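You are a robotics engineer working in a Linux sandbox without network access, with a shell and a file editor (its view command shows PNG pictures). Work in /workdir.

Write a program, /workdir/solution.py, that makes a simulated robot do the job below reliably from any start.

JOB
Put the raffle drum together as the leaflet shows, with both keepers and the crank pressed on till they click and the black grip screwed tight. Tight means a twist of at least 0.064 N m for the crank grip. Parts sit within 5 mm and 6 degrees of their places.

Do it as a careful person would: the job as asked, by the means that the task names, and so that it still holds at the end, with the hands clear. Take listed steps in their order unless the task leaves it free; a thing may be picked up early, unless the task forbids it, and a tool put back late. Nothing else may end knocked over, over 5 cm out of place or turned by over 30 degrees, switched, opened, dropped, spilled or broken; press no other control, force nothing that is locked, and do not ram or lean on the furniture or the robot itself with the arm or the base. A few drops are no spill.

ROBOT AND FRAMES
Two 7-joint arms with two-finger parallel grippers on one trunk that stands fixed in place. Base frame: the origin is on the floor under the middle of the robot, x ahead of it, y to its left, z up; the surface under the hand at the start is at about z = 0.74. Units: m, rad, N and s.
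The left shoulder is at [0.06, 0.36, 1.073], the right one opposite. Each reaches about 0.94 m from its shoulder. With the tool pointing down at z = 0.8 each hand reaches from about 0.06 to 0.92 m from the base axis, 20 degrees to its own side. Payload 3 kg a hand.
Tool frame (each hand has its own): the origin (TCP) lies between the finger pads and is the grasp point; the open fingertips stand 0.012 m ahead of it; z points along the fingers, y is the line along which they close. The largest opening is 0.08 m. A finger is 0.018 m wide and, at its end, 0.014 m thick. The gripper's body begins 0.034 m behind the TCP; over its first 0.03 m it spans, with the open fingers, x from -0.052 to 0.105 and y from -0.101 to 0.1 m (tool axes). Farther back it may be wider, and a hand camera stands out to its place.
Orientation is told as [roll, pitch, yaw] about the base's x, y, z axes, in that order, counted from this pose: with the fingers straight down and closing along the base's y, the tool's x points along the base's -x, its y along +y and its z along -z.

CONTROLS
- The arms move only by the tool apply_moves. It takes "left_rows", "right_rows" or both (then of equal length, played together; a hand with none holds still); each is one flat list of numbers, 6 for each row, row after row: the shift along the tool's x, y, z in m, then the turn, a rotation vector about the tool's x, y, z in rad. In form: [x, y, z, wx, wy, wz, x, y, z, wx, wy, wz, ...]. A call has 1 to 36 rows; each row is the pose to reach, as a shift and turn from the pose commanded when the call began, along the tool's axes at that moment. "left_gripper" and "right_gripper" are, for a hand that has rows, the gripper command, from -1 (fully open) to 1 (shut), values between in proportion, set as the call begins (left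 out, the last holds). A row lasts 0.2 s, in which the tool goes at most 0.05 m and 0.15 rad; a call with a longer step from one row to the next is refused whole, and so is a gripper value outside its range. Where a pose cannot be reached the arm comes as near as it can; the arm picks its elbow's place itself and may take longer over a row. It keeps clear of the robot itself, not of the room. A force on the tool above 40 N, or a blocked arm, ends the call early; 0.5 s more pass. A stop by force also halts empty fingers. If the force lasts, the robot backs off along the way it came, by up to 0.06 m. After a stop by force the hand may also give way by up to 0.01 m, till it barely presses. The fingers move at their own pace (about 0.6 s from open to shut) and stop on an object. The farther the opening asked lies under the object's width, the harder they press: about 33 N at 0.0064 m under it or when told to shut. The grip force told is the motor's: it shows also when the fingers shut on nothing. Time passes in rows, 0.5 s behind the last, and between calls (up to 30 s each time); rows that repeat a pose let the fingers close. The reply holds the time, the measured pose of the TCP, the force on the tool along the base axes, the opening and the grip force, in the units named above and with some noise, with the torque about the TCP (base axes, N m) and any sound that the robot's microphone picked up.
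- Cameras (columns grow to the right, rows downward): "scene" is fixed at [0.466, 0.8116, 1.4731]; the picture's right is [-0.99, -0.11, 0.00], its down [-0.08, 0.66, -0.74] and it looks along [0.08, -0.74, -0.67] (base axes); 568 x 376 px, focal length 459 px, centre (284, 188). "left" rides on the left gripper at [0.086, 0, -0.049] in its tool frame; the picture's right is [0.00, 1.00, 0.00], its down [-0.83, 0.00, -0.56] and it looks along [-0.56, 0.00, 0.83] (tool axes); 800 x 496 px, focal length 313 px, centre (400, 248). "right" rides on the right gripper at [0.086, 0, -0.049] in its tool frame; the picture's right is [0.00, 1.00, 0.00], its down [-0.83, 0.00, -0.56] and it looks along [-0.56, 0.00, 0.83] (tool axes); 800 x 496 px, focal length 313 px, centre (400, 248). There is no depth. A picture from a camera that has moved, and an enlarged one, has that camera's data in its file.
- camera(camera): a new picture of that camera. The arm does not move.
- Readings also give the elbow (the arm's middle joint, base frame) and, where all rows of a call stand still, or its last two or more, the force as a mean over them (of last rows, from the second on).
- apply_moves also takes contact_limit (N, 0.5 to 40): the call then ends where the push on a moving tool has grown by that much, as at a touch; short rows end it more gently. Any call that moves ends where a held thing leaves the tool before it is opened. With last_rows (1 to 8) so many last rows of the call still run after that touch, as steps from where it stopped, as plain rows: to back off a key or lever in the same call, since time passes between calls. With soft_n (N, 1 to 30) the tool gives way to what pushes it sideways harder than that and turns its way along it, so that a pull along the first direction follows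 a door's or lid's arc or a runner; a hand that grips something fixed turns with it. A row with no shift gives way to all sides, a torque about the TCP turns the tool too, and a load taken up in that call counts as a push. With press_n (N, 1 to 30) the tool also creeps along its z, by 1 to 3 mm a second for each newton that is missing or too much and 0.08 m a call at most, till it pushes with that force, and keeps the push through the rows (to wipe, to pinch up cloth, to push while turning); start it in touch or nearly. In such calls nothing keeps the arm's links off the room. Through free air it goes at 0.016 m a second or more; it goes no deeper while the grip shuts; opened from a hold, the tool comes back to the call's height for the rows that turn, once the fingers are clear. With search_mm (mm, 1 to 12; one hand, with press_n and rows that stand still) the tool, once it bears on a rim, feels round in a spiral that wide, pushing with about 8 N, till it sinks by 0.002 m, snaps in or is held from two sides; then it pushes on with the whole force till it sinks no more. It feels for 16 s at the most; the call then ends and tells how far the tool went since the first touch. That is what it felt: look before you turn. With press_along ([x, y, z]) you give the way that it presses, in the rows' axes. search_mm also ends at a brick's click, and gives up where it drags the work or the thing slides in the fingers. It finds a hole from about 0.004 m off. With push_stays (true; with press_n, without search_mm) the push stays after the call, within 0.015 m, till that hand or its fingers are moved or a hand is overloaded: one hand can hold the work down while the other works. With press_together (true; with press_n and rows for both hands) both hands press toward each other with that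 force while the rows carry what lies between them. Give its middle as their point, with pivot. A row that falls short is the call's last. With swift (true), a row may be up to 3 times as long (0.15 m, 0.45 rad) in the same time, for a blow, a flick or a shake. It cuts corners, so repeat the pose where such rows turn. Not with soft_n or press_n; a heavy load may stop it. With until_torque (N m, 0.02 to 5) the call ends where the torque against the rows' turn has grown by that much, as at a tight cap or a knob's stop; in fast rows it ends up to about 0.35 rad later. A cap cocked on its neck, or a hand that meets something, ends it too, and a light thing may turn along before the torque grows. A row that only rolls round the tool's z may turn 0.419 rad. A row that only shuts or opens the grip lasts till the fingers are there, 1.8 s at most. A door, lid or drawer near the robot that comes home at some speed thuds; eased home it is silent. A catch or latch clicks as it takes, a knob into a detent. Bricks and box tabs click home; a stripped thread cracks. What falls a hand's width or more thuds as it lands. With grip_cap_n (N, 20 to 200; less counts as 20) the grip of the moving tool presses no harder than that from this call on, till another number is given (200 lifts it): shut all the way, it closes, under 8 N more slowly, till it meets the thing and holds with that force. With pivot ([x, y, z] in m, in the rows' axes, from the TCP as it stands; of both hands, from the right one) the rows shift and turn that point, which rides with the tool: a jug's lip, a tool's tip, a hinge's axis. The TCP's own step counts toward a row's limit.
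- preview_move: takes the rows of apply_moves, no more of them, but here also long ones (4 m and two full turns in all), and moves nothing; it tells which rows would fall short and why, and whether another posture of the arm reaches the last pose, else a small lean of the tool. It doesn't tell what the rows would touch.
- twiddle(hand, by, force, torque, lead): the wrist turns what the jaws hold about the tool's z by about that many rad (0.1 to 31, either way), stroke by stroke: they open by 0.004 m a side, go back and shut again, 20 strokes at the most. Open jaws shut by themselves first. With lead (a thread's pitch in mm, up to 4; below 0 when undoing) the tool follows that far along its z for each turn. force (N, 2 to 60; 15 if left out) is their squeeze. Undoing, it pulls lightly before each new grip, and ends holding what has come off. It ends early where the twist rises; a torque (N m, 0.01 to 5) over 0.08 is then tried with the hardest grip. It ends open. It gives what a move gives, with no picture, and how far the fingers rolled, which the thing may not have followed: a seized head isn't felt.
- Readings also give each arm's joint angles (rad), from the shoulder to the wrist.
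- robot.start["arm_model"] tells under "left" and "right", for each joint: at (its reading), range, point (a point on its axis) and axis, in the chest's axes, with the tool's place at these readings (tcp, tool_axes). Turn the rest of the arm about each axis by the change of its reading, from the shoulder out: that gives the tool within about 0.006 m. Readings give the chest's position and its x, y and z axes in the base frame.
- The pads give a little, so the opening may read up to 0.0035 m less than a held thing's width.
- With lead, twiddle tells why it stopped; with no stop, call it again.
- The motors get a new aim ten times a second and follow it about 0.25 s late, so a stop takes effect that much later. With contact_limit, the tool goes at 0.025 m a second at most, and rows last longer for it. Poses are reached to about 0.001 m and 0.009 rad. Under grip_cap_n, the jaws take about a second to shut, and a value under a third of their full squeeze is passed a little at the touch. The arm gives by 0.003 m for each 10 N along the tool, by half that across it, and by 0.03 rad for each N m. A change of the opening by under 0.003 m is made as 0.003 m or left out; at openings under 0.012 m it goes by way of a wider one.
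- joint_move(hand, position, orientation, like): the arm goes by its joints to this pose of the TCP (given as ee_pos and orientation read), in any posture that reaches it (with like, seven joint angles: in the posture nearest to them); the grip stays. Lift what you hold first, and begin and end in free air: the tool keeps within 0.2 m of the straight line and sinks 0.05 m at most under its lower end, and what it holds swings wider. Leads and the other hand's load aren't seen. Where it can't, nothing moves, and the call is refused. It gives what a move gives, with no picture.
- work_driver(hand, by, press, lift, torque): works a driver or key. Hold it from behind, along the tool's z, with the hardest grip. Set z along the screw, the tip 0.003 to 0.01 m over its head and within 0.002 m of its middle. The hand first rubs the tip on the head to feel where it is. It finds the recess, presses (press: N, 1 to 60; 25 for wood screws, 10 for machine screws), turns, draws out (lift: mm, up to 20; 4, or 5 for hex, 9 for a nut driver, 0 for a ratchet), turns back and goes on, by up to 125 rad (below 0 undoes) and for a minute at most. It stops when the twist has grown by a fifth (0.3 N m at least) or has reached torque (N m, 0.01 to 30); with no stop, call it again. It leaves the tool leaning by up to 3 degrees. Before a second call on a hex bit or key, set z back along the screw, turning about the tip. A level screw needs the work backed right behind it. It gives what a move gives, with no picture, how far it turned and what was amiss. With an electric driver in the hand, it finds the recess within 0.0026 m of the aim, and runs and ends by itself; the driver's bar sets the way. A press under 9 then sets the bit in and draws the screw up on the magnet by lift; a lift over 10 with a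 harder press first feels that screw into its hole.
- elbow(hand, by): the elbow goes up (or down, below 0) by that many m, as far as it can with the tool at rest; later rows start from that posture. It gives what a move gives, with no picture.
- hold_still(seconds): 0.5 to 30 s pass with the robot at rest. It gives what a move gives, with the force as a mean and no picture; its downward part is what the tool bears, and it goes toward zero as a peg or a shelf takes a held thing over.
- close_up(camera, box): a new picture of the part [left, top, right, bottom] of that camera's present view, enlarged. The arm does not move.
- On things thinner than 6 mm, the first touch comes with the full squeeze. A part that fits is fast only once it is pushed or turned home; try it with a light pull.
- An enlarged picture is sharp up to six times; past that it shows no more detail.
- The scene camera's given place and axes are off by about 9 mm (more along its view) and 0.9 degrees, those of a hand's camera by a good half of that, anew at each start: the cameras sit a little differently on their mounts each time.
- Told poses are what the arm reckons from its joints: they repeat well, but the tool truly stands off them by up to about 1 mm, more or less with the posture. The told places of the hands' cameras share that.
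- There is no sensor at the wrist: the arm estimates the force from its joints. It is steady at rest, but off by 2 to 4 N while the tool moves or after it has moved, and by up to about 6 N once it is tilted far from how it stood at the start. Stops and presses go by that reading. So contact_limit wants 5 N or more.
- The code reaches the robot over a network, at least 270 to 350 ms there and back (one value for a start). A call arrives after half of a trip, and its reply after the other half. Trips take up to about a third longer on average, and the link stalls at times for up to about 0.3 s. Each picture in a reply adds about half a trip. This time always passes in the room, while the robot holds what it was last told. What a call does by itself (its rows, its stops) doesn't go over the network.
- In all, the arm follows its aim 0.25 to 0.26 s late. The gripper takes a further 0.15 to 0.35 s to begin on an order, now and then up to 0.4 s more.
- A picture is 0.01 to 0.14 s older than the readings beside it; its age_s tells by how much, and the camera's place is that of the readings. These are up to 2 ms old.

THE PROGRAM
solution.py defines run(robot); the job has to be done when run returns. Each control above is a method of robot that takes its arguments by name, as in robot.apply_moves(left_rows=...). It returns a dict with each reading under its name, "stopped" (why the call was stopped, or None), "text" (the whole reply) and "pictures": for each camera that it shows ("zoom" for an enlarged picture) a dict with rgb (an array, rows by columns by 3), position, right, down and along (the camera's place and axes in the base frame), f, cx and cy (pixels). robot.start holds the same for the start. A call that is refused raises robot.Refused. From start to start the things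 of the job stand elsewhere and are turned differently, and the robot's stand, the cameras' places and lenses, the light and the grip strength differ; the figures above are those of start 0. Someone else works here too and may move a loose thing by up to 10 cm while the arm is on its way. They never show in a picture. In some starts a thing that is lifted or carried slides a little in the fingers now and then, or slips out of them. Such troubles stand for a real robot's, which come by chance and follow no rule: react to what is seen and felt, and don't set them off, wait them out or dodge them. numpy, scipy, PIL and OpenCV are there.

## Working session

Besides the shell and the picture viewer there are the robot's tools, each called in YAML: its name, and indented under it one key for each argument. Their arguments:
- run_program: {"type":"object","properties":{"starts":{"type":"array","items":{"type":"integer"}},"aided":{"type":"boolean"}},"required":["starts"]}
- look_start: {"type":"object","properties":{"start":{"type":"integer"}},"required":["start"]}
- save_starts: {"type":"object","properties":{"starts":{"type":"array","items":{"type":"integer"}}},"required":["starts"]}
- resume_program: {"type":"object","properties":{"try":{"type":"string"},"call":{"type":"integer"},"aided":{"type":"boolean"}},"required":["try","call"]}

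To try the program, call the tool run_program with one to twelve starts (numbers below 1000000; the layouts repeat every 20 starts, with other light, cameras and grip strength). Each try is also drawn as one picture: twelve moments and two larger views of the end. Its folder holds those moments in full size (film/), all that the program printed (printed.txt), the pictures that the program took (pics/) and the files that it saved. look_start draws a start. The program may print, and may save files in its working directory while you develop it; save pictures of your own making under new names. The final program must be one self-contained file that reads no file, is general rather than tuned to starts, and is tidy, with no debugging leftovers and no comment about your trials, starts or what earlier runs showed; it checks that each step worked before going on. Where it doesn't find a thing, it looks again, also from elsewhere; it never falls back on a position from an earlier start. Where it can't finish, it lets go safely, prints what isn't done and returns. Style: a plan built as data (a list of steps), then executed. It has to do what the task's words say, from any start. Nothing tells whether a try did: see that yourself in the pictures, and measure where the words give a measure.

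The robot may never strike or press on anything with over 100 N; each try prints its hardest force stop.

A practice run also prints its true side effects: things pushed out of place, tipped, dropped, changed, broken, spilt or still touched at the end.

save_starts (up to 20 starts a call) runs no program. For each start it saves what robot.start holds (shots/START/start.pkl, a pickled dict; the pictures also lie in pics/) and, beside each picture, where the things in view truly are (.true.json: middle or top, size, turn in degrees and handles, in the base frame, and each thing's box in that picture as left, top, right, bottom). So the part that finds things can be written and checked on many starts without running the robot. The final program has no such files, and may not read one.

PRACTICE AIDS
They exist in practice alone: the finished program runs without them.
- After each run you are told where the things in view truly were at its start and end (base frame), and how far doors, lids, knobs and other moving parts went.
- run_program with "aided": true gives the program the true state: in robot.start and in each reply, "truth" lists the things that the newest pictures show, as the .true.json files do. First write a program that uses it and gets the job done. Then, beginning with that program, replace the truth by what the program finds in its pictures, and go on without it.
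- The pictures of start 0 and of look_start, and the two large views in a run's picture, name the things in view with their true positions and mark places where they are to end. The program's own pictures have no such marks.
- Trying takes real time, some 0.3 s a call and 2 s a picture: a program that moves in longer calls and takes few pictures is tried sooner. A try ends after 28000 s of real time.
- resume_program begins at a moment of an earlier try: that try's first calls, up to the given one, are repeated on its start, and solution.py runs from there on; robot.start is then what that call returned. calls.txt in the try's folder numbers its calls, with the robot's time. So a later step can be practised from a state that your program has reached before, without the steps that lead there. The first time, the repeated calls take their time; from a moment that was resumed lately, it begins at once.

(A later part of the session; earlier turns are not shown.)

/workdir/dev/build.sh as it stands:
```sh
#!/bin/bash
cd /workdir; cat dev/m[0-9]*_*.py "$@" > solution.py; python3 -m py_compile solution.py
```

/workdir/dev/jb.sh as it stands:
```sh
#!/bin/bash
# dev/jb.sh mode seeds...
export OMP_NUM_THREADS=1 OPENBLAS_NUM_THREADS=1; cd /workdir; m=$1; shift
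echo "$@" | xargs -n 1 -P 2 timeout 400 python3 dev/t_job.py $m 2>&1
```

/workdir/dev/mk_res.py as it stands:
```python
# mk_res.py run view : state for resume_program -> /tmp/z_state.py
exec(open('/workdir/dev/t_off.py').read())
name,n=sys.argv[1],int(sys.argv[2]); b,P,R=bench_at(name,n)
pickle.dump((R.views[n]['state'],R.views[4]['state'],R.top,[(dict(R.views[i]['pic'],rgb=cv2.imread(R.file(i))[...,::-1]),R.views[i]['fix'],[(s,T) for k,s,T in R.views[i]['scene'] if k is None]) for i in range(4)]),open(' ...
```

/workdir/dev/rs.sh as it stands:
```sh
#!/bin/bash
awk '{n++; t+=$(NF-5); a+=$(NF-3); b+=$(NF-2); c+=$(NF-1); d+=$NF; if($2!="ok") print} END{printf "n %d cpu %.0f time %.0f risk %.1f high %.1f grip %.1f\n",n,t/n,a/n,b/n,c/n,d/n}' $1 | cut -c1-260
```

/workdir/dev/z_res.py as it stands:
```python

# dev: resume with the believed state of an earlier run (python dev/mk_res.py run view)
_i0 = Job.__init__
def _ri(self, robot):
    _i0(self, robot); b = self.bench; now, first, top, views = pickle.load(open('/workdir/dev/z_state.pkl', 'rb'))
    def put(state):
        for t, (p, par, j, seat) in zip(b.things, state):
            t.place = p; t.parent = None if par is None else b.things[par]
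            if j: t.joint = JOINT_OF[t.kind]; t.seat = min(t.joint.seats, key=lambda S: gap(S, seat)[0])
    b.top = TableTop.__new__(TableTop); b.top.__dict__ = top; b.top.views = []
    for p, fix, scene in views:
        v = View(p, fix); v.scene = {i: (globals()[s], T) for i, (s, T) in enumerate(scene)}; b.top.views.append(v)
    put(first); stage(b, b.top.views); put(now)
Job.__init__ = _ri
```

```bash
cd /workdir && export OMP_NUM_THREADS=1 OPENBLAS_NUM_THREADS=1
(dev/jb.sh plain 0 4 8 > /tmp/j1.txt 2>&1 &); timeout 500 dev/jb.sh drop 2 7 14 > /tmp/j2.txt 2>&1; dev/rs.sh /tmp/j1.txt | cut -c1-200; dev/rs.sh /tmp/j2.txt | cut -c1-200; dev/build.sh; tail -5 solution.py; wc solution.py; grep -n "open(\|pickle\|print(" solution.py
```

```text
n 3 cpu 57 time 79 risk 19.6 high 3.1 grip 4.3
7 FAIL P| P| make S| D| K| K| make C| *grip[63, 26, 46]* make !no get at the place of the grip! make !no get at the place of the grip! make !no get at the place of the grip! 109s R 63.7 18.7 5.8 0.0
n 3 cpu 76 time 77 risk 22.2 high 5.9 grip 3.4
        try:
            clear_up()
        except Exception as setback:
            print(f"Setback while letting go: {setback}.")
    print("Not done: " + "; ".join(step.text for step in PLAN[reached:]) + ".")
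  2353  14073 115094 solution.py
1069:        smooth = np.where(seen > 0, rough < seen.clip(max=2), self.footprint(kit, 0.05)) | self.footprint(kit, 0.008)
1071:        self.bare = ~grown(~grown(np.isin(patches, patches[self.footprint(kit)]) & (patches > 0), 7), 4)
1084:    def footprint(self, bodies, margin=0.0):
1093:        return cv2.distanceTransform((self.bare & ~self.footprint(bodies)).astype(np.uint8), cv2.DIST_L2, 5) * self.CELL
1529:                shape = top.footprint([(BASE, pose((*top.grid[40, 40], 0), start[:3, :3]) @ spin(Z, k * 10 * DEG))])
2343:            print("The raffle drum is put together.")
2346:            print(f"Setback while trying to {step.text}: {setback}.")
2352:            print(f"Setback while letting go: {setback}.")
2353:    print("Not done: " + "; ".join(step.text for step in PLAN[reached:]) + ".")
```

```bash
cd /workdir && cat dev/jb.sh dev/t_job.py
```

```text
#!/bin/bash
# dev/jb.sh mode seeds...
export OMP_NUM_THREADS=1 OPENBLAS_NUM_THREADS=1; cd /workdir; m=$1; shift
echo "$@" | xargs -n 1 -P 2 timeout 400 python3 dev/t_job.py $m 2>&1
# the real Job on ideal arms and ideal sight. usage: t_job.py mode seeds...   mode: plain | move | drop
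import sys; _a=sys.argv; sys.argv=['x']
exec(open('/workdir/dev/t_plan.py').read()); sys.argv=_a
import types, traceback
class Rob:
    class Refused(Exception): pass
    def twiddle(s,**k): return dict(stopped='twist',text='')
def dls(k,T,q):
    for _ in range(25):
        A=k.tool(q); e=twist(inv(A)@T)
        if np.abs(e).max()<3e-4: return q
        J=np.array([twist(inv(A)@k.tool(q+1e-4*d))/1e-4 for d in np.eye(7)]).T
        w=np.minimum(q-k.low,k.high-q).clip(0.01,0.3)/0.3; Jw=J*w
        q=(q+w*(Jw.T@np.linalg.solve(Jw@Jw.T+1e-5*np.eye(6),e))).clip(k.low+0.02,k.high-0.02)
class IA(FA):
    def follow(s,poses,pace=0,touch=None):
        for T in poses:
            A=s.aim; n=int(np.ceil(max(*np.divide(gap(A,T),(0.025,0.15)),1)))
            for i in range(n):
                q=dls(s.kin,blend(A,T,(i+1)/n),s.q)
                if q is None: s.aim=s.T; raise Setback('short %s:%d %s %s'%(sys._getframe(1).f_code.co_name,sys._getframe(1).f_lineno,s.q.round(2),np.round(gap(s.T,T),3)))
                s.put(q)
            s.aim=T
        if sys._getframe(1).f_code.co_name=='press_home': s.clicks+=1
        return sys._getframe(1).f_code.co_name in('bear_on','start_thread')
    def jaws(s,o): s.put(s.q,o or (s.grasp.width if s.grasp else 0))
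    def swing(s,q):
        if s.load:
            p=JB[0].bench.peril(s.load,s.kin.carry(np.linspace(s.q,q,20),apply(s.load.place,s.load.kind.solid.centre))); w=np.abs(q-s.q).max()*2+1
            RISK.append((w,w*p.mean(),w*(p>0.6).mean(),w*p.mean()*(s.load.kind is GRIPS)))
        s.put(q); s.aim=s.T
RISK=[]; JB=[]
class IJ(Job):
    def survey(s):
        s.park(); s.hatch_is_known=True; s.bench.the(BASES).place[2,3]=TABLE
        for t,T in s.lost.items(): t.lay(T)
        s.lost={}
    def must_see(s,*a): pass
    def bear_on(s,t,m,g):
        Job.bear_on(s,t,m,g)
        if t.kind is not DRUMS:
            T=pose(m.lift)@t.T; base=s.bench.the(BASES); OUT.append('slide%.0f'%(100*np.linalg.norm(m.lift)))
            if BASE.distance(apply(inv(base.T)@T,[t.kind.solid.centre])*(1,1,0)+(0,0,.01))[0]>0 and apply(T,t.kind.solid.corners)[:,2].min()>TABLE+0.02:
                T=pose(-0.0262*Z)@T
                while clearance(t.kind.solid,T,*base.body,0.01)<0: T=pose(unit(m.lift)*0.003)@T
            s.lost[t]=T
    def watch(s,arm,*a): return types.SimpleNamespace(camera=arm.T)
    def inspect(s): s.park()
def look(*a,**k): pass
def in_sight(*a): return False
def locate(*a): return True
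def aim_at_guide(*a): pass
OUT=[]
def _t(name):
    f=getattr(Job,name)
    def g(s,*a,**k):
        m=next((x for x in a if isinstance(x,Move)),None)
        if name=='pick' and s.event and a[0].kind is s.event[1]:
            s.event[2]-=1
            if s.event[2]<0: s.happen(a[0],m)
        if name not in('pick','seat','hand_over') or m.cost>3: OUT.append(name[:4]+(':'+a[0].kind.name[0] if a and isinstance(a[0],Thing) else '')+('(%.0f)'%m.cost if m and m.cost>3 else ''))
        r=f(s,*a,**k)
        if name=='seat': OUT.append(a[0].kind.name[0].upper()+'|')
        return r
    setattr(IJ,name,g)
for n in 'pick hand_over put seat make_room set_down'.split():
    if hasattr(Job,n): _t(n)
def happen(s,t,m):
    mode,b,rng=s.event[0],s.bench,s.rng; s.event=None; base=b.the(BASES); j=JOINT_OF[t.kind]
    host,seat=b.free_seats(j)[0]; goal=(host.T@seat)[:2,3]
    for _ in range(300):
        if mode=='move': a=rng.uniform(0,7); T=pose(np.r_[np.cos(a),np.sin(a),0]*rng.uniform(0.04,0.1))@t.T
        else:
            at=apply(t.T,t.kind.solid.centre)[:2]; at=at+(goal-at)*rng.uniform(0,1)+rng.normal(0,0.035,2)
            rests=t.kind.rests[t.kind is SIGNS:]
            T=pose((*at,TABLE),Z*rng.uniform(0,7))@rests[rng.integers(len(rests))]
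            if BASE.distance(apply(inv(base.T),[(*at,TABLE+0.014)]))[0]<-0.003: T=pose(0.0262*Z)@T
        if all(clearance(t.kind.solid,T,*o.body,0.01)>(0.003 if mode=='move' else -0.0005) for o in b.placed() if o is not t and not(o.kind is RESTS and t.kind is SIGNS and mode=='move')) and (b.top.bare|(mode=='drop')&~b.top.clutter&grown(b.top.bare,3))[b.top.footprint([(t.kind.solid,T)])].all(): break
    if t.kind is SIGNS and mode=='move': b.the(RESTS).place=T@inv(SIGNS.rests[0])
    OUT.append('*%s%s*'%(t.kind.name,np.round(apply(inv(base.T)@T,t.kind.solid.centre)*1000).astype(int).tolist())); s.lost[t]=T; t.lay(None); s.hit=t
    raise Setback('event')
IJ.happen=happen
def job(mode,seed,kind=None):
    j=IJ.__new__(IJ); j.bench=b=mk(seed if mode=='plain' else seed%20); j.planner=Planner(b); j.hatch_is_known=j.grip_is_tight=False; j.lost={}
    for a in b.arms: a.__class__=IA; a.robot=Rob(); a.aim=a.T
    j.rng=np.random.default_rng(seed); kinds=[POSTS,POSTS,SIGNS,DRUMS,KEEPERS,KEEPERS,CRANKS,GRIPS]; i=j.rng.integers(8)
    j.event=None if mode=='plain' else [mode,kinds[i],int(i in(1,5))]
    OUT[:]=[]; RISK[:]=[]; JB[:]=[j]; t0=time.time(); bad=0; ok=False
    while bad<3 and not ok:
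        try:
            for st in PLAN: getattr(j,st.skill.__name__)(*st.arguments)
            ok=True
        except Setback as e:
            if str(e)!='event': bad+=1; OUT.append('!'+str(e).replace('found no way to','no')+'!')
        except Exception: OUT.append(traceback.format_exc()[-600:]); break
    print(seed,'ok' if ok and not bad else 'rough' if ok else 'FAIL',' '.join(OUT),'%.0fs'%(time.time()-t0),'R',*np.sum(RISK,0).round(1),flush=True); return j
if sys.argv[0].endswith('t_job.py'):
    for s in sys.argv[2:]: job(sys.argv[1],int(s))
```

run_program:
  starts: [260,262,263,264,267,268,269,272,274,275,277,279]

```text
start 260: the program ran to its end; ended at 1068 s after 523 calls; force stops 0; side effects: none; picture: runs/038_start260/film.png
truly, at the start (base frame, m): raffle base middle [0.691, 0.147, 0.753], turned -84.0 degrees; forked post middle [0.702, -0.063, 0.746], turned -2.0 degrees; forked post middle [0.704, -0.141, 0.746], turned 4.0 degrees; ticket drum middle [0.76, 0.396, 0.795], turned -171.0 degrees; raffle sign middle [0.552, 0.244, 0.768], turned -79.0 degrees; brass keeper middle [0.488, 0.117, 0.748], turned -15.0 degrees; brass keeper middle [0.49, 0.349, 0.748], turned 8.0 degrees; drum crank middle [0.539, 0.004, 0.75], turned 87.0 degrees; crank grip middle [0.487, 0.04, 0.752], turned 25.0 degrees; sign rest middle [0.552, 0.244, 0.747], turned -79.0 degrees; number card middle [0.506, 0.601, 0.754], turned -92.0 degrees; number card middle [0.588, 0.601, 0.754], turned -89.0 degrees; number card middle [0.506, 0.669, 0.754], turned -90.0 degrees; card rest middle [0.629, 0.635, 0.746], turned -90.0 degrees; number card middle [0.588, 0.669, 0.754], turned -88.0 degrees; leaflet middle [0.951, 0.041, 0.873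], turned -103.0 degrees
truly, at the end (base frame, m): raffle base middle [0.691, 0.147, 0.753], turned -84.0 degrees; forked post middle [0.691, 0.24, 0.818], turned 96.0 degrees; forked post middle [0.712, 0.057, 0.818], turned 96.0 degrees; ticket drum middle [0.702, 0.141, 0.866], turned 82.0 degrees; raffle sign middle [0.634, 0.141, 0.78], turned -84.0 degrees; brass keeper middle [0.691, 0.24, 0.887], turned 96.0 degrees; brass keeper middle [0.712, 0.057, 0.887], turned 96.0 degrees; drum crank middle [0.714, 0.036, 0.839], turned 89.0 degrees; crank grip middle [0.716, 0.017, 0.811], turned 6.0 degrees; number card middle [0.506, 0.601, 0.754], turned -92.0 degrees; number card middle [0.506, 0.669, 0.754], turned -90.0 degrees; number card middle [0.588, 0.601, 0.754], turned -89.0 degrees
Setback while trying to stand both posts in the base: the post slipped out of the fingers.
Setback while trying to stand both posts in the base: the fingers met something on the way to the post.
The raffle drum is put together.

start 262: the program ran to its end; ended at 1108 s after 565 calls; force stops 0; side effects: none; picture: runs/038_start262/film.png
truly, at the start (base frame, m): raffle base middle [0.66, 0.047, 0.753], turned 82.0 degrees; forked post middle [0.749, -0.143, 0.746], turned 11.0 degrees; forked post middle [0.708, -0.24, 0.746], turned 7.0 degrees; ticket drum middle [0.679, 0.278, 0.795], turned 177.0 degrees; raffle sign middle [0.51, 0.015, 0.768], turned -105.0 degrees; brass keeper middle [0.442, 0.177, 0.748], turned 73.0 degrees; brass keeper middle [0.586, 0.387, 0.748], turned -153.0 degrees; drum crank middle [0.599, -0.149, 0.75], turned -48.0 degrees; crank grip middle [0.457, -0.115, 0.752], turned 16.0 degrees; number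 card middle [0.506, 0.501, 0.754], turned -92.0 degrees; number card middle [0.588, 0.501, 0.754], turned -89.0 degrees; sign rest middle [0.51, 0.015, 0.747], turned -105.0 degrees; card rest middle [0.629, 0.535, 0.746], turned -90.0 degrees; number card middle [0.506, 0.569, 0.754], turned -90.0 degrees; number card middle [0.588, 0.569, 0.754], turned -88.0 degrees; heading card middle [0.695, 0.535, 0.754], turned -89.0 degrees
truly, at the end (base frame, m): raffle base middle [0.66, 0.047, 0.753], turned 82.0 degrees; forked post middle [0.663, 0.139, 0.818], turned 83.0 degrees; forked post middle [0.638, -0.043, 0.818], turned 82.0 degrees; ticket drum middle [0.652, 0.056, 0.866], turned 172.0 degrees; raffle sign middle [0.718, 0.039, 0.78], turned -98.0 degrees; brass keeper middle [0.663, 0.139, 0.887], turned 83.0 degrees; brass keeper middle [0.638, -0.043, 0.887], turned 82.0 degrees; drum crank middle [0.847, 0.201, 0.749], turned -104.0 degrees; crank grip middle [0.457, -0.115, 0.752], turned 16.0 degrees; number card middle [0.506, 0.501, 0.754], turned -92.0 degrees; number card middle [0.506, 0.569, 0.754], turned -90.0 degrees; number card middle [0.588, 0.501, 0.754], turned -89.0 degrees; number card middle [0.588, 0.569, 0.754], turned -88.0 degrees
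Setback while trying to press both keepers on till they click: the keeper slipped out of the fingers.
Setback while trying to press the crank on till it clicks: the crank slipped out of the fingers.
Setback while trying to press the crank on till it clicks: found no way to get at the place of the crank.
Setback while trying to press the crank on till it clicks: the crank isn't where it was.
Setback while trying to press the crank on till it clicks: found no way to get at the place of the crank.
Setback while trying to press the crank on till it clicks: found no way to get at the place of the crank.
Setback while trying to press the crank on till it clicks: found no way to get at the place of the crank.
Setback while trying to press the crank on till it clicks: found no way to get at the place of the crank.
Setback while trying to press the crank on till it clicks: found no way to get at the place of the crank.
Not done: press the crank on till it clicks; start the grip on the crank's stud; screw the grip tight; let the crank hang down; check the drum with the hands clear.

start 263: the program ran to its end; ended at 1377 s after 641 calls; force stops 0; side effects: none; picture: runs/038_start263/film.png
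truly, at the start (base frame, m): raffle base middle [0.544, 0.048, 0.753], turned -108.0 degrees; forked post middle [0.599, -0.152, 0.746], turned -11.0 degrees; forked post middle [0.559, -0.256, 0.746], turned 8.0 degrees; ticket drum middle [0.502, 0.292, 0.795], turned 174.0 degrees; raffle sign middle [0.32, 0.041, 0.768], turned -92.0 degrees; brass keeper middle [0.397, 0.425, 0.748], turned 1.0 degrees; brass keeper middle [0.329, 0.166, 0.748], turned 5.0 degrees; drum crank middle [0.464, -0.181, 0.75], turned -178.0 degrees; crank grip middle [0.372, -0.207, 0.752], turned -166.0 degrees; leaflet middle [0.778, 0.143, 0.873], turned -90.0 degrees; sign rest middle [0.32, 0.041, 0.747], turned -92.0 degrees; number card middle [0.438, 0.501, 0.754], turned -89.0 degrees
truly, at the end (base frame, m): raffle base middle [0.545, 0.048, 0.753], turned -108.0 degrees; forked post middle [0.582, 0.133, 0.818], turned 72.0 degrees; forked post middle [0.526, -0.043, 0.818], turned 72.0 degrees; ticket drum middle [0.552, 0.038, 0.866], turned 162.0 degrees; raffle sign middle [0.489, 0.065, 0.78], turned -107.0 degrees; brass keeper middle [0.526, -0.043, 0.887], turned -108.0 degrees; brass keeper middle [0.582, 0.133, 0.887], turned 72.0 degrees; drum crank middle [0.52, -0.062, 0.839], turned 155.0 degrees; crank grip middle [0.514, -0.08, 0.811], turned 162.0 degrees; number card middle [0.356, 0.501, 0.754], turned -92.0 degrees; number card middle [0.356, 0.569, 0.754], turned -90.0 degrees; number card middle [0.438, 0.501, 0.754], turned -89.0 degrees; number card middle [0.438, 0.569, 0.754], turned -88.0 degrees; card rest middle [0.479, 0.535, 0.746], turned -90.0 degrees; heading card middle [0.545, 0.535, 0.754], turned -89.0 degrees
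Setback while trying to start the grip on the crank's stud: the grip slipped out of the fingers.
Setback while trying to start the grip on the crank's stud: the grip slipped out of the fingers.
The raffle drum is put together.

start 264: the program ran to its end; ended at 1061 s after 518 calls; force stops 0; side effects: none; picture: runs/038_start264/film.png
truly, at the start (base frame, m): raffle base middle [0.719, 0.034, 0.753], turned -41.0 degrees; forked post middle [0.739, -0.152, 0.746], turned -3.0 degrees; forked post middle [0.753, -0.233, 0.746], turned 7.0 degrees; ticket drum middle [0.731, 0.306, 0.795], turned -150.0 degrees; raffle sign middle [0.524, 0.086, 0.768], turned -118.0 degrees; brass keeper middle [0.51, 0.254, 0.748], turned 131.0 degrees; brass keeper middle [0.533, 0.199, 0.748], turned 59.0 degrees; drum crank middle [0.587, -0.214, 0.75], turned 100.0 degrees; crank grip middle [0.53, -0.171, 0.752], turned -58.0 degrees; sign rest middle [0.524, 0.086, 0.747], turned -118.0 degrees; number card middle [0.556, 0.501, 0.754], turned -92.0 degrees; number card middle [0.638, 0.501, 0.754], turned -89.0 degrees; card rest middle [0.679, 0.535, 0.746], turned -90.0 degrees; number card middle [0.556, 0.569, 0.754], turned -90.0 degrees; number card middle [0.638, 0.569, 0.754], turned -88.0 degrees; heading card middle [0.745, 0.535, 0.754], turned -89.0 degrees
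truly, at the end (base frame, m): raffle base middle [0.692, 0.033, 0.753], turned -75.0 degrees; forked post middle [0.677, 0.124, 0.818], turned -75.0 degrees; forked post middle [0.726, -0.053, 0.818], turned 105.0 degrees; ticket drum middle [0.703, 0.027, 0.866], turned -166.0 degrees; raffle sign middle [0.636, 0.017, 0.78], turned -74.0 degrees; brass keeper middle [0.726, -0.054, 0.887], turned -74.0 degrees; brass keeper middle [0.677, 0.124, 0.887], turned 105.0 degrees; drum crank middle [0.731, -0.074, 0.839], turned -167.0 degrees; crank grip middle [0.736, -0.092, 0.811], turned 15.0 degrees; number card middle [0.556, 0.501, 0.754], turned -92.0 degrees; number card middle [0.556, 0.569, 0.754], turned -90.0 degrees
The raffle drum is put together.

start 267: the program ran to its end; ended at 1016 s after 501 calls; force stops 0; side effects: none; picture: runs/038_start267/film.png
truly, at the start (base frame, m): raffle base middle [0.578, 0.103, 0.753], turned 95.0 degrees; forked post middle [0.483, -0.075, 0.746], turned 3.0 degrees; forked post middle [0.657, -0.178, 0.746], turned 9.0 degrees; ticket drum middle [0.529, 0.368, 0.795], turned -163.0 degrees; raffle sign middle [0.431, 0.132, 0.768], turned -114.0 degrees; brass keeper middle [0.353, 0.136, 0.748], turned 63.0 degrees; brass keeper middle [0.436, 0.244, 0.748], turned 71.0 degrees; drum crank middle [0.343, -0.118, 0.75], turned 114.0 degrees; crank grip middle [0.379, 0.034, 0.752], turned -8.0 degrees; heading card middle [0.545, 0.585, 0.754], turned -89.0 degrees; number card middle [0.438, 0.551, 0.754], turned -89.0 degrees; card rest middle [0.479, 0.585, 0.746], turned -90.0 degrees; leaflet middle [0.801, 0.166, 0.873], turned -93.0 degrees; number card middle [0.438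, 0.619, 0.754], turned -88.0 degrees; sign rest middle [0.431, 0.132, 0.747], turned -114.0 degrees
truly, at the end (base frame, m): raffle base middle [0.58, 0.073, 0.753], turned 84.0 degrees; forked post middle [0.561, -0.017, 0.818], turned 84.0 degrees; forked post middle [0.58, 0.166, 0.818], turned 84.0 degrees; ticket drum middle [0.571, 0.083, 0.866], turned -7.0 degrees; raffle sign middle [0.638, 0.066, 0.78], turned -96.0 degrees; brass keeper middle [0.561, -0.017, 0.887], turned 84.0 degrees; brass keeper middle [0.58, 0.166, 0.887], turned 84.0 degrees; drum crank middle [0.583, 0.187, 0.839], turned -7.0 degrees; crank grip middle [0.585, 0.206, 0.811], turned -6.0 degrees; number card middle [0.356, 0.551, 0.754], turned -92.0 degrees; number card middle [0.438, 0.551, 0.754], turned -89.0 degrees; number card middle [0.356, 0.619, 0.754], turned -90.0 degrees; number card middle [0.438, 0.619, 0.754], turned -88.0 degrees; card rest middle [0.479, 0.585, 0.746], turned -90.0 degrees; heading card middle [0.545, 0.585, 0.754], turned -89.0 degrees
Setback while trying to press both keepers on till they click: the left arm refused a move.
The raffle drum is put together.

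start 268: the program ran to its end; ended at 1187 s after 591 calls; force stops 0; side effects: none; picture: runs/038_start268/film.png
truly, at the start (base frame, m): raffle base middle [0.724, 0.052, 0.753], turned -34.0 degrees; forked post middle [0.724, -0.141, 0.746], turned -3.0 degrees; forked post middle [0.739, -0.241, 0.746], turned 1.0 degrees; ticket drum middle [0.721, 0.282, 0.795], turned -176.0 degrees; raffle sign middle [0.52, -0.017, 0.768], turned -97.0 degrees; brass keeper middle [0.556, 0.419, 0.748], turned 43.0 degrees; brass keeper middle [0.514, 0.238, 0.748], turned -107.0 degrees; drum crank middle [0.545, -0.179, 0.75], turned 85.0 degrees; crank grip middle [0.882, -0.293, 0.752], turned 39.0 degrees; number card middle [0.556, 0.501, 0.754], turned -92.0 degrees; sign rest middle [0.52, -0.017, 0.747], turned -97.0 degrees; number card middle [0.638, 0.501, 0.754], turned -89.0 degrees; card rest middle [0.679, 0.535, 0.746], turned -90.0 degrees; number card middle [0.556, 0.569, 0.754], turned -90.0 degrees; number card middle [0.638, 0.569, 0.754], turned -88.0 degrees; heading card middle [0.745, 0.535, 0.754], turned -89.0 degrees
truly, at the end (base frame, m): raffle base middle [0.716, 0.061, 0.753], turned -81.0 degrees; forked post middle [0.71, 0.154, 0.819], turned -80.0 degrees; forked post middle [0.74, -0.028, 0.818], turned 99.0 degrees; ticket drum middle [0.727, 0.056, 0.866], turned 10.0 degrees; raffle sign middle [0.658, 0.051, 0.78], turned -81.0 degrees; brass keeper middle [0.74, -0.028, 0.887], turned 99.0 degrees; brass keeper middle [0.71, 0.155, 0.887], turned 99.0 degrees; drum crank middle [0.744, -0.047, 0.839], turned 11.0 degrees; crank grip middle [0.748, -0.066, 0.811], turned -171.0 degrees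; number card middle [0.556, 0.501, 0.754], turned -92.0 degrees; number card middle [0.556, 0.569, 0.754], turned -90.0 degrees
Setback while trying to press both keepers on till they click: the keeper slipped out of the fingers.
The raffle drum is put together.

start 269: the program ran to its end; ended at 1056 s after 515 calls; force stops 0; side effects: none; picture: runs/038_start269/film.png
truly, at the start (base frame, m): raffle base middle [0.511, 0.103, 0.753], turned -70.0 degrees; forked post middle [0.56, -0.097, 0.746], turned -11.0 degrees; forked post middle [0.459, -0.2, 0.746], turned -2.0 degrees; ticket drum middle [0.536, 0.34, 0.795], turned 179.0 degrees; raffle sign middle [0.355, 0.107, 0.768], turned -87.0 degrees; brass keeper middle [0.398, 0.385, 0.748], turned -2.0 degrees; brass keeper middle [0.368, 0.249, 0.748], turned 166.0 degrees; drum crank middle [0.337, -0.044, 0.75], turned -179.0 degrees; crank grip middle [0.309, -0.144, 0.752], turned 116.0 degrees; leaflet middle [0.779, 0.015, 0.873], turned -97.0 degrees; sign rest middle [0.355, 0.107, 0.747], turned -87.0 degrees; heading card middle [0.545, 0.585, 0.754], turned -89.0 degrees
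truly, at the end (base frame, m): raffle base middle [0.502, 0.103, 0.753], turned -84.0 degrees; forked post middle [0.522, 0.012, 0.818], turned -84.0 degrees; forked post middle [0.502, 0.195, 0.818], turned 96.0 degrees; ticket drum middle [0.513, 0.095, 0.866], turned -176.0 degrees; raffle sign middle [0.444, 0.096, 0.78], turned -84.0 degrees; brass keeper middle [0.502, 0.196, 0.887], turned 96.0 degrees; brass keeper middle [0.522, 0.012, 0.887], turned -83.0 degrees; drum crank middle [0.525, -0.009, 0.839], turned -177.0 degrees; crank grip middle [0.527, -0.028, 0.811], turned 6.0 degrees; number card middle [0.356, 0.551, 0.754], turned -92.0 degrees; number card middle [0.438, 0.551, 0.754], turned -89.0 degrees; number card middle [0.356, 0.619, 0.754], turned -90.0 degrees; number card middle [0.438, 0.619, 0.754], turned -88.0 degrees; card rest middle [0.479, 0.585, 0.746], turned -90.0 degrees; heading card middle [0.545, 0.585, 0.754], turned -89.0 degrees
Setback while trying to stand both posts in the base: the post isn't where it was.
The raffle drum is put together.

start 272: the program ran to its end; ended at 1238 s after 604 calls; force stops 0; side effects: none; picture: runs/038_start272/film.png
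truly, at the start (base frame, m): raffle base middle [0.512, -0.037, 0.753], turned -87.0 degrees; forked post middle [0.48, -0.237, 0.746], turned -16.0 degrees; forked post middle [0.657, -0.285, 0.746], turned 16.0 degrees; ticket drum middle [0.582, 0.186, 0.795], turned 173.0 degrees; raffle sign middle [0.371, -0.067, 0.768], turned -92.0 degrees; brass keeper middle [0.629, 0.052, 0.748], turned 112.0 degrees; brass keeper middle [0.426, 0.142, 0.748], turned 98.0 degrees; drum crank middle [0.459, -0.345, 0.75], turned -75.0 degrees; crank grip middle [0.386, -0.384, 0.752], turned -114.0 degrees; leaflet middle [0.833, 0.067, 0.873], turned -86.0 degrees; number card middle [0.488, 0.401, 0.754], turned -89.0 degrees; heading card middle [0.595, 0.435, 0.754], turned -89.0 degrees; sign rest middle [0.371, -0.067, 0.747], turned -92.0 degrees; card rest middle [0.529, 0.435, 0.746], turned -90.0 degrees; number card middle [0.406, 0.401, 0.754], turned -92.0 degrees; number card middle [0.488, 0.469, 0.754], turned -88.0 degrees
truly, at the end (base frame, m): raffle base middle [0.512, -0.037, 0.753], turned -87.0 degrees; forked post middle [0.518, 0.056, 0.818], turned -87.0 degrees; forked post middle [0.526, -0.129, 0.818], turned 93.0 degrees; ticket drum middle [0.523, -0.045, 0.866], turned 11.0 degrees; raffle sign middle [0.454, -0.04, 0.78], turned -88.0 degrees; brass keeper middle [0.527, -0.129, 0.887], turned 93.0 degrees; brass keeper middle [0.518, 0.056, 0.887], turned 93.0 degrees; drum crank middle [0.527, -0.15, 0.839], turned 170.0 degrees; crank grip middle [0.528, -0.169, 0.811], turned -178.0 degrees; number card middle [0.406, 0.469, 0.754], turned -90.0 degrees; number card middle [0.406, 0.401, 0.754], turned -92.0 degrees; number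 card middle [0.488, 0.469, 0.754], turned -88.0 degrees; number card middle [0.488, 0.401, 0.754], turned -89.0 degrees; card rest middle [0.529, 0.435, 0.746], turned -90.0 degrees; heading card middle [0.595, 0.435, 0.754], turned -89.0 degrees; hymn board middle [0.545, 0.66, 0.754], turned -90.0 degrees
Setback while trying to stand both posts in the base: the post isn't where it was.
Setback while trying to set the sign in its slot: the sign slipped out of the fingers.
Setback while trying to set the sign in its slot: the sign slipped out of the fingers.
The raffle drum is put together.

start 274: the program ran to its end; ended at 1207 s after 630 calls; force stops 0; side effects: none; picture: runs/038_start274/film.png
truly, at the start (base frame, m): raffle base middle [0.631, 0.12, 0.753], turned 21.0 degrees; forked post middle [0.698, -0.087, 0.746], turned 9.0 degrees; forked post middle [0.547, -0.202, 0.746], turned -6.0 degrees; ticket drum middle [0.664, 0.347, 0.795], turned 167.0 degrees; raffle sign middle [0.429, 0.194, 0.768], turned -89.0 degrees; brass keeper middle [0.476, 0.312, 0.748], turned 177.0 degrees; brass keeper middle [0.433, 0.065, 0.748], turned -157.0 degrees; drum crank middle [0.502, -0.107, 0.75], turned -165.0 degrees; crank grip middle [0.415, -0.219, 0.752], turned 179.0 degrees; sign rest middle [0.429, 0.194, 0.747], turned -89.0 degrees; number card middle [0.538, 0.551, 0.754], turned -89.0 degrees; leaflet middle [0.928, 0.014, 0.873], turned -88.0 degrees
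truly, at the end (base frame, m): raffle base middle [0.595, 0.126, 0.753], turned 58.0 degrees; forked post middle [0.636, 0.209, 0.818], turned -122.0 degrees; forked post middle [0.538, 0.053, 0.819], turned -122.0 degrees; ticket drum middle [0.59, 0.137, 0.866], turned 150.0 degrees; raffle sign middle [0.644, 0.095, 0.78], turned -122.0 degrees; brass keeper middle [0.537, 0.053, 0.887], turned 58.0 degrees; brass keeper middle [0.636, 0.209, 0.887], turned 58.0 degrees; drum crank middle [0.646, 0.226, 0.839], turned 152.0 degrees; crank grip middle [0.656, 0.242, 0.811], turned -32.0 degrees; number card middle [0.456, 0.551, 0.754], turned -92.0 degrees; number card middle [0.456, 0.619, 0.754], turned -90.0 degrees; number card middle [0.538, 0.551, 0.754], turned -89.0 degrees; number card middle [0.538, 0.619, 0.754], turned -88.0 degrees; card rest middle [0.579, 0.585, 0.746], turned -90.0 degrees
Setback while trying to set the sign in its slot: the sign slipped out of the fingers.
Setback while trying to lay the drum in the forks: the drum slipped out of the fingers.
Setback while trying to press the crank on till it clicks: the crank isn't where it was.
Setback while trying to screw the grip tight: found no way to get at the grip.
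The raffle drum is put together.

start 275: the program ran to its end; ended at 1958 s after 985 calls; force stops 0; side effects: none; picture: runs/038_start275/film.png
truly, at the start (base frame, m): raffle base middle [0.679, 0.019, 0.753], turned 165.0 degrees; forked post middle [0.74, -0.147, 0.746], turned -2.0 degrees; forked post middle [0.778, -0.281, 0.746], turned 19.0 degrees; ticket drum middle [0.619, 0.261, 0.795], turned 168.0 degrees; raffle sign middle [0.484, -0.08, 0.768], turned -109.0 degrees; brass keeper middle [0.452, 0.04, 0.748], turned -141.0 degrees; brass keeper middle [0.442, 0.198, 0.748], turned -97.0 degrees; drum crank middle [0.617, -0.299, 0.75], turned 39.0 degrees; crank grip middle [0.555, -0.161, 0.752], turned -153.0 degrees; sign rest middle [0.484, -0.08, 0.747], turned -109.0 degrees; leaflet middle [0.985, -0.03, 0.873], turned -88.0 degrees
truly, at the end (base frame, m): raffle base middle [0.685, 0.027, 0.753], turned 143.0 degrees; forked post middle [0.606, 0.075, 0.818], turned 142.0 degrees; forked post middle [0.752, -0.037, 0.818], turned 142.0 degrees; ticket drum middle [0.673, 0.025, 0.866], turned 53.0 degrees; raffle sign middle [0.72, 0.074, 0.78], turned -37.0 degrees; brass keeper middle [0.606, 0.075, 0.887], turned -38.0 degrees; brass keeper middle [0.752, -0.037, 0.887], turned 142.0 degrees; drum crank middle [0.592, 0.093, 0.892], turned 53.0 degrees; crank grip middle [0.666, -0.076, 0.752], turned 66.0 degrees; number card middle [0.506, 0.519, 0.754], turned -90.0 degrees; number card middle [0.506, 0.451, 0.754], turned -92.0 degrees; number card middle [0.588, 0.519, 0.754], turned -88.0 degrees; number card middle [0.588, 0.451, 0.754], turned -89.0 degrees
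Setback while trying to start the grip on the crank's stud: the grip isn't where it was.
Setback while trying to screw the grip tight: the grip isn't where it was.
Setback while trying to screw the grip tight: the grip isn't where it was.
Setback while trying to screw the grip tight: the grip isn't where it was.
Setback while trying to screw the grip tight: the grip isn't where it was.
Setback while trying to screw the grip tight: the grip isn't where it was.
Setback while trying to screw the grip tight: found no way to move the right arm.
Setback while trying to screw the grip tight: the grip isn't where it was.
Setback while trying to screw the grip tight: the grip isn't where it was.
Not done: screw the grip tight; let the crank hang down; check the drum with the hands clear.

start 277: the program ran to its end; ended at 1102 s after 543 calls; force stops 0; side effects: none; picture: runs/038_start277/film.png
truly, at the start (base frame, m): raffle base middle [0.524, 0.119, 0.753], turned -85.0 degrees; forked post middle [0.553, -0.063, 0.746], turned 4.0 degrees; forked post middle [0.531, -0.159, 0.746], turned 12.0 degrees; ticket drum middle [0.575, 0.406, 0.795], turned 179.0 degrees; raffle sign middle [0.333, 0.194, 0.768], turned -82.0 degrees; brass keeper middle [0.309, 0.433, 0.748], turned 167.0 degrees; brass keeper middle [0.404, 0.308, 0.748], turned -98.0 degrees; drum crank middle [0.303, 0.036, 0.75], turned -84.0 degrees; crank grip middle [0.388, -0.006, 0.752], turned 44.0 degrees; sign rest middle [0.333, 0.194, 0.747], turned -82.0 degrees; leaflet middle [0.785, 0.081, 0.873], turned -84.0 degrees; number card middle [0.438, 0.601, 0.754], turned -89.0 degrees; heading card middle [0.545, 0.635, 0.754], turned -89.0 degrees; number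 card middle [0.356, 0.601, 0.754], turned -92.0 degrees; card rest middle [0.479, 0.635, 0.746], turned -90.0 degrees
truly, at the end (base frame, m): raffle base middle [0.523, 0.119, 0.753], turned -85.0 degrees; forked post middle [0.542, 0.029, 0.818], turned 95.0 degrees; forked post middle [0.525, 0.213, 0.819], turned 95.0 degrees; ticket drum middle [0.534, 0.114, 0.866], turned 7.0 degrees; raffle sign middle [0.465, 0.114, 0.78], turned -85.0 degrees; brass keeper middle [0.525, 0.214, 0.887], turned -85.0 degrees; brass keeper middle [0.542, 0.029, 0.887], turned -85.0 degrees; drum crank middle [0.544, 0.01, 0.839], turned 12.0 degrees; crank grip middle [0.546, -0.009, 0.811], turned 5.0 degrees; number card middle [0.356, 0.601, 0.754], turned -92.0 degrees; number card middle [0.438, 0.601, 0.754], turned -89.0 degrees; number card middle [0.356, 0.669, 0.754], turned -90.0 degrees; number card middle [0.438, 0.669, 0.754], turned -88.0 degrees; card rest middle [0.479, 0.635, 0.746], turned -90.0 degrees; heading card middle [0.545, 0.635, 0.754], turned -89.0 degrees
Setback while trying to stand both posts in the base: the post slipped out of the fingers.
Setback while trying to start the grip on the crank's stud: the grip slipped out of the fingers.
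The raffle drum is put together.

start 279: the program ran to its end; ended at 1206 s after 584 calls; force stops 0; side effects: none; picture: runs/038_start279/film.png
truly, at the start (base frame, m): raffle base middle [0.683, 0.063, 0.753], turned -91.0 degrees; forked post middle [0.8, -0.129, 0.746], turned -1.0 degrees; forked post middle [0.804, -0.219, 0.746], turned -1.0 degrees; ticket drum middle [0.708, 0.306, 0.795], turned -179.0 degrees; raffle sign middle [0.549, -0.004, 0.768], turned -79.0 degrees; brass keeper middle [0.517, -0.13, 0.748], turned 33.0 degrees; brass keeper middle [0.522, 0.372, 0.748], turned 166.0 degrees; drum crank middle [0.587, -0.144, 0.75], turned 27.0 degrees; crank grip middle [0.67, -0.265, 0.752], turned -91.0 degrees; sign rest middle [0.549, -0.004, 0.747], turned -79.0 degrees; number card middle [0.556, 0.501, 0.754], turned -92.0 degrees; number card middle [0.638, 0.501, 0.754], turned -89.0 degrees; number card middle [0.556, 0.569, 0.754], turned -90.0 degrees; card rest middle [0.679, 0.535, 0.746], turned -90.0 degrees; number card middle [0.638, 0.569, 0.754], turned -88.0 degrees; heading card middle [0.745, 0.535, 0.754], turned -89.0 degrees
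truly, at the end (base frame, m): raffle base middle [0.683, 0.066, 0.753], turned -91.0 degrees; forked post middle [0.695, 0.158, 0.818], turned -91.0 degrees; forked post middle [0.691, -0.026, 0.818], turned -91.0 degrees; ticket drum middle [0.694, 0.058, 0.866], turned 3.0 degrees; raffle sign middle [0.625, 0.067, 0.78], turned -91.0 degrees; brass keeper middle [0.695, 0.158, 0.887], turned 88.0 degrees; brass keeper middle [0.691, -0.027, 0.887], turned 89.0 degrees; drum crank middle [0.692, -0.047, 0.839], turned 2.0 degrees; crank grip middle [0.691, -0.067, 0.811], turned 179.0 degrees; number card middle [0.556, 0.501, 0.754], turned -92.0 degrees; number card middle [0.556, 0.569, 0.754], turned -90.0 degrees
Setback while trying to stand both posts in the base: the post slipped out of the fingers.
Setback while trying to stand both posts in the base: the post slipped out of the fingers.
Setback while trying to start the grip on the crank's stud: the grip slipped out of the fingers.
The raffle drum is put together.
```

```bash
cd /workdir; ls runs/038_start275/film runs/038_start262/film; ls runs/038_start275/pics/*.png | wc -l; ls runs/038_start275/pics | sed -n 150,156p; cat dev/mont.py; cat runs/038_start275/pics/$(ls runs/038_start275/pics | grep json | sed -n 80p); grep -c twiddle runs/038_start275/calls.txt
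```

```text
runs/038_start262/film:
00_0s.png
01_51s.png
02_87s.png
03_131s.png
04_186s.png
05_261s.png
06_365s.png
07_515s.png
08_709s.png
09_837s.png
10_994s.png
11_1108s.png

runs/038_start275/film:
00_0s.png
01_60s.png
02_111s.png
03_180s.png
04_283s.png
05_442s.png
06_685s.png
07_844s.png
08_1044s.png
09_1288s.png
10_1603s.png
11_1958s.png
225
326_zoom.png
329_left.json
329_left.png
330_zoom.json
330_zoom.png
334_right.json
334_right.png
import sys
from PIL import Image, ImageDraw
# usage: mont.py out cols scale rot files...
out,cols,scale,rot=sys.argv[1],int(sys.argv[2]),float(sys.argv[3]),int(sys.argv[4]); fs=sys.argv[5:]
ims=[Image.open(f).convert('RGB').rotate(rot) for f in fs]
w=int(max(i.width for i in ims)*scale); h=int(max(i.height for i in ims)*scale)
im=Image.new('RGB',(w*cols,h*((len(fs)+cols-1)//cols)))
d=ImageDraw.Draw(im)
for k,(i,f) in enumerate(zip(ims,fs)):
    im.paste(i.resize((int(i.width*scale),int(i.height*scale)),Image.LANCZOS),((k%cols)*w,(k//cols)*h))
    d.text(((k%cols)*w+3,(k//cols)*h+3),'/'.join(f.split('/')[-3:]).replace('runs/','')[-48:],fill=(0,255,255))
im.save(out)
{"position": [0.5423, -0.221, 1.2209], "right": [-0.0041, 1.0, 0.0006], "down": [0.9874, 0.0041, 0.1582], "along": [0.1582, 0.0013, -0.9874], "f": 313.4, "cx": 400.0, "cy": 248.0, "age_s": 0.041}0
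```

View /workdir/runs/038_start275/film.png

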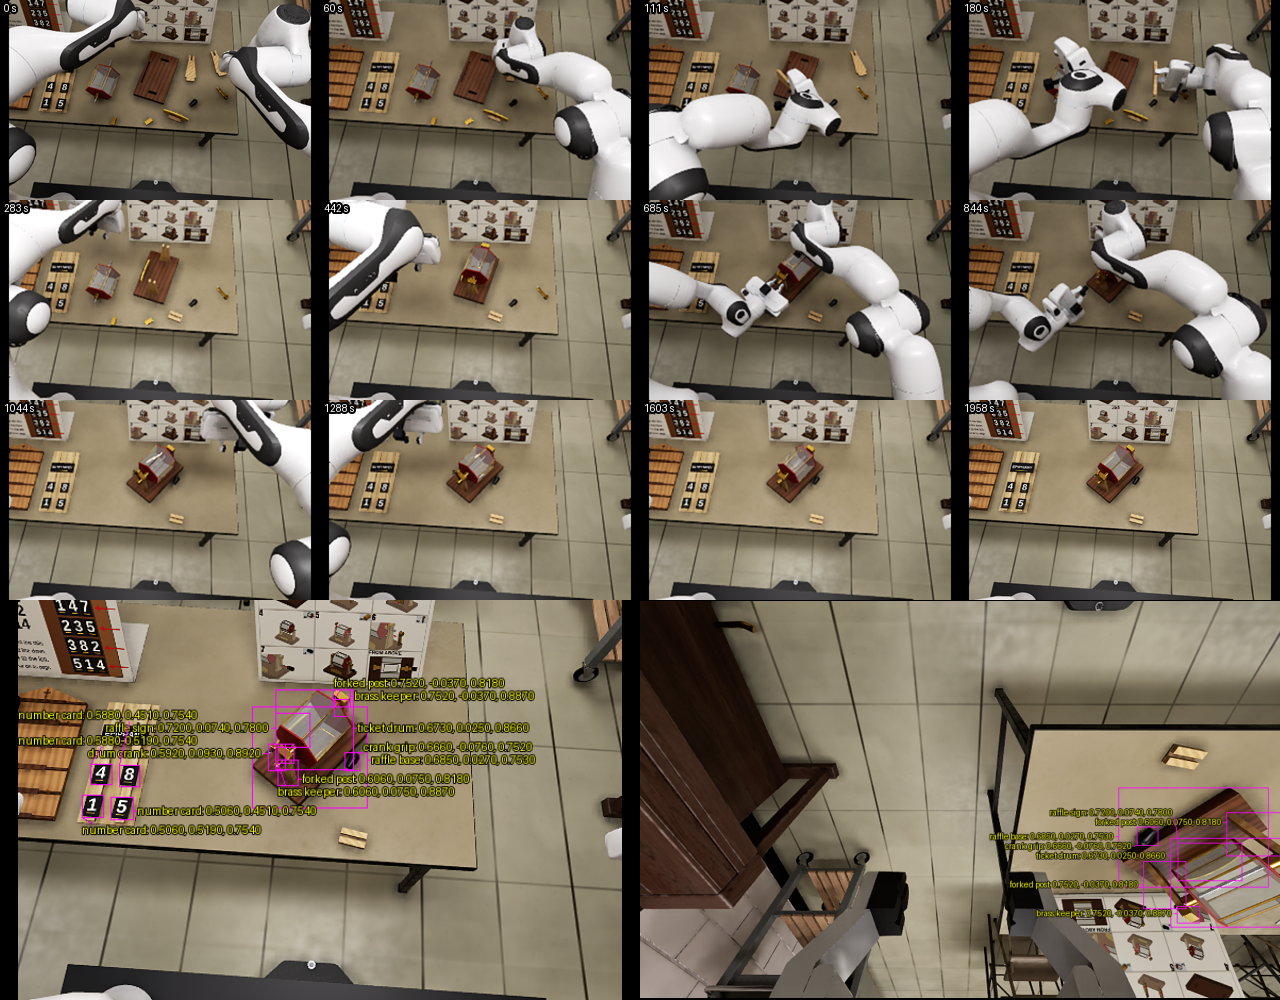

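```bash
cd /workdir && awk '$2>835 && $2<1150' runs/038_start275/calls.txt | awk '{printf "%s:%s%s ", $1, substr($4,1,2), ($4~/camera|close/ ? "("int($2)")" : "")}'; echo; ls runs/038_start275/pics | grep png | awk -F_ '$1>400 && $1<600' | tr '\n' ' ' | sed 's/.png//g'
```

```text
448:ap 449:ap 450:ap 451:ap 452:cl(847) 453:ap 454:ap 455:ap 456:ap 457:ap 458:ap 459:ap 460:ap 461:cl(860) 462:ap 463:cl(868) 464:ap 465:cl(876) 466:ap 467:ap 468:ap 469:ap 470:ap 471:ap 472:ap 473:ap 474:ap 475:ap 476:ap 477:ap 478:ap 479:ap 480:ap 481:ap 482:ap 483:ap 484:ap 485:ap 486:ap 487:ap 488:ap 489:ap 490:ap 491:ap 492:ap 493:ap 494:ap 495:ap 496:ap 497:ap 498:ap 499:ap 500:ap 501:ap 502:ap 503:ap 504:ap 505:ap 506:ap 507:ap 508:ap 509:ap 510:ap 511:ap 512:ap 513:ap 514:ap 515:ap 516:ap 517:ap 518:ap 519:ap 520:ap 521:ap 522:ap 523:ap 524:ap 525:ap 526:ap 527:ap 528:ap 529:cl(983) 530:ap 531:cl(991) 532:ap 533:cl(999) 534:ap 535:ap 536:cl(1005) 537:ap 538:ap 539:jo 540:jo 541:jo 542:jo 543:jo 544:jo 545:jo 546:ca(1025) 547:cl(1026) 548:jo 549:jo 550:ca(1030) 551:cl(1031) 552:jo 553:jo 554:jo 555:ca(1039) 556:cl(1039) 557:jo 558:jo 559:ca(1044) 560:cl(1045) 561:jo 562:jo 563:jo 564:cl(1059) 565:jo 566:jo 567:cl(1064) 568:jo 569:jo 570:jo 571:cl(1071) 572:jo 573:jo 574:cl(1075) 575:jo 576:jo 577:jo 578:jo 579:jo 580:ap 581:jo 582:jo 583:cl(1104) 584:ap 585:ap 586:ca(1110) 587:ap 588:ap 589:ap 590:ca(1118) 591:ap 592:cl(1120) 593:ap 594:ap 595:jo 596:jo 597:jo 598:jo 599:jo 600:jo 601:ca(1141) 602:cl(1141) 603:jo 604:jo 605:ca(1146) 606:cl(1146) 607:jo 
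420_zoom 424_zoom 427_zoom 448_zoom 451_zoom 458_zoom 463_zoom 467_zoom 484_zoom 488_right 492_right 493_zoom 494_zoom 496_zoom 498_zoom 504_zoom 513_zoom 515_zoom 517_zoom 583_zoom 585_zoom 588_zoom 591_zoom 
```

```bash
cd /workdir && ls runs/038_start275/pics | grep png | awk -F_ '$1>590 && $1<660' | tr '\n' ' ' | sed 's/.png//g'; cd runs/038_start275/pics; python ../../../dev/mont.py /workdir/pics/a.png 4 0.5 180 504_zoom.png 513_zoom.png 515_zoom.png 517_zoom.png 583_zoom.png 585_zoom.png 588_zoom.png 591_zoom.png $(ls | grep zoom.png | awk -F_ '$1>591' | sort -n | sed -n 5,8p)
```

```text
591_zoom 601_left 602_zoom 605_left 606_zoom 610_right 611_zoom 615_right 616_zoom 620_zoom 623_zoom 627_zoom 630_zoom 640_zoom 643_left 647_left 649_zoom 658_left 659_zoom 
```

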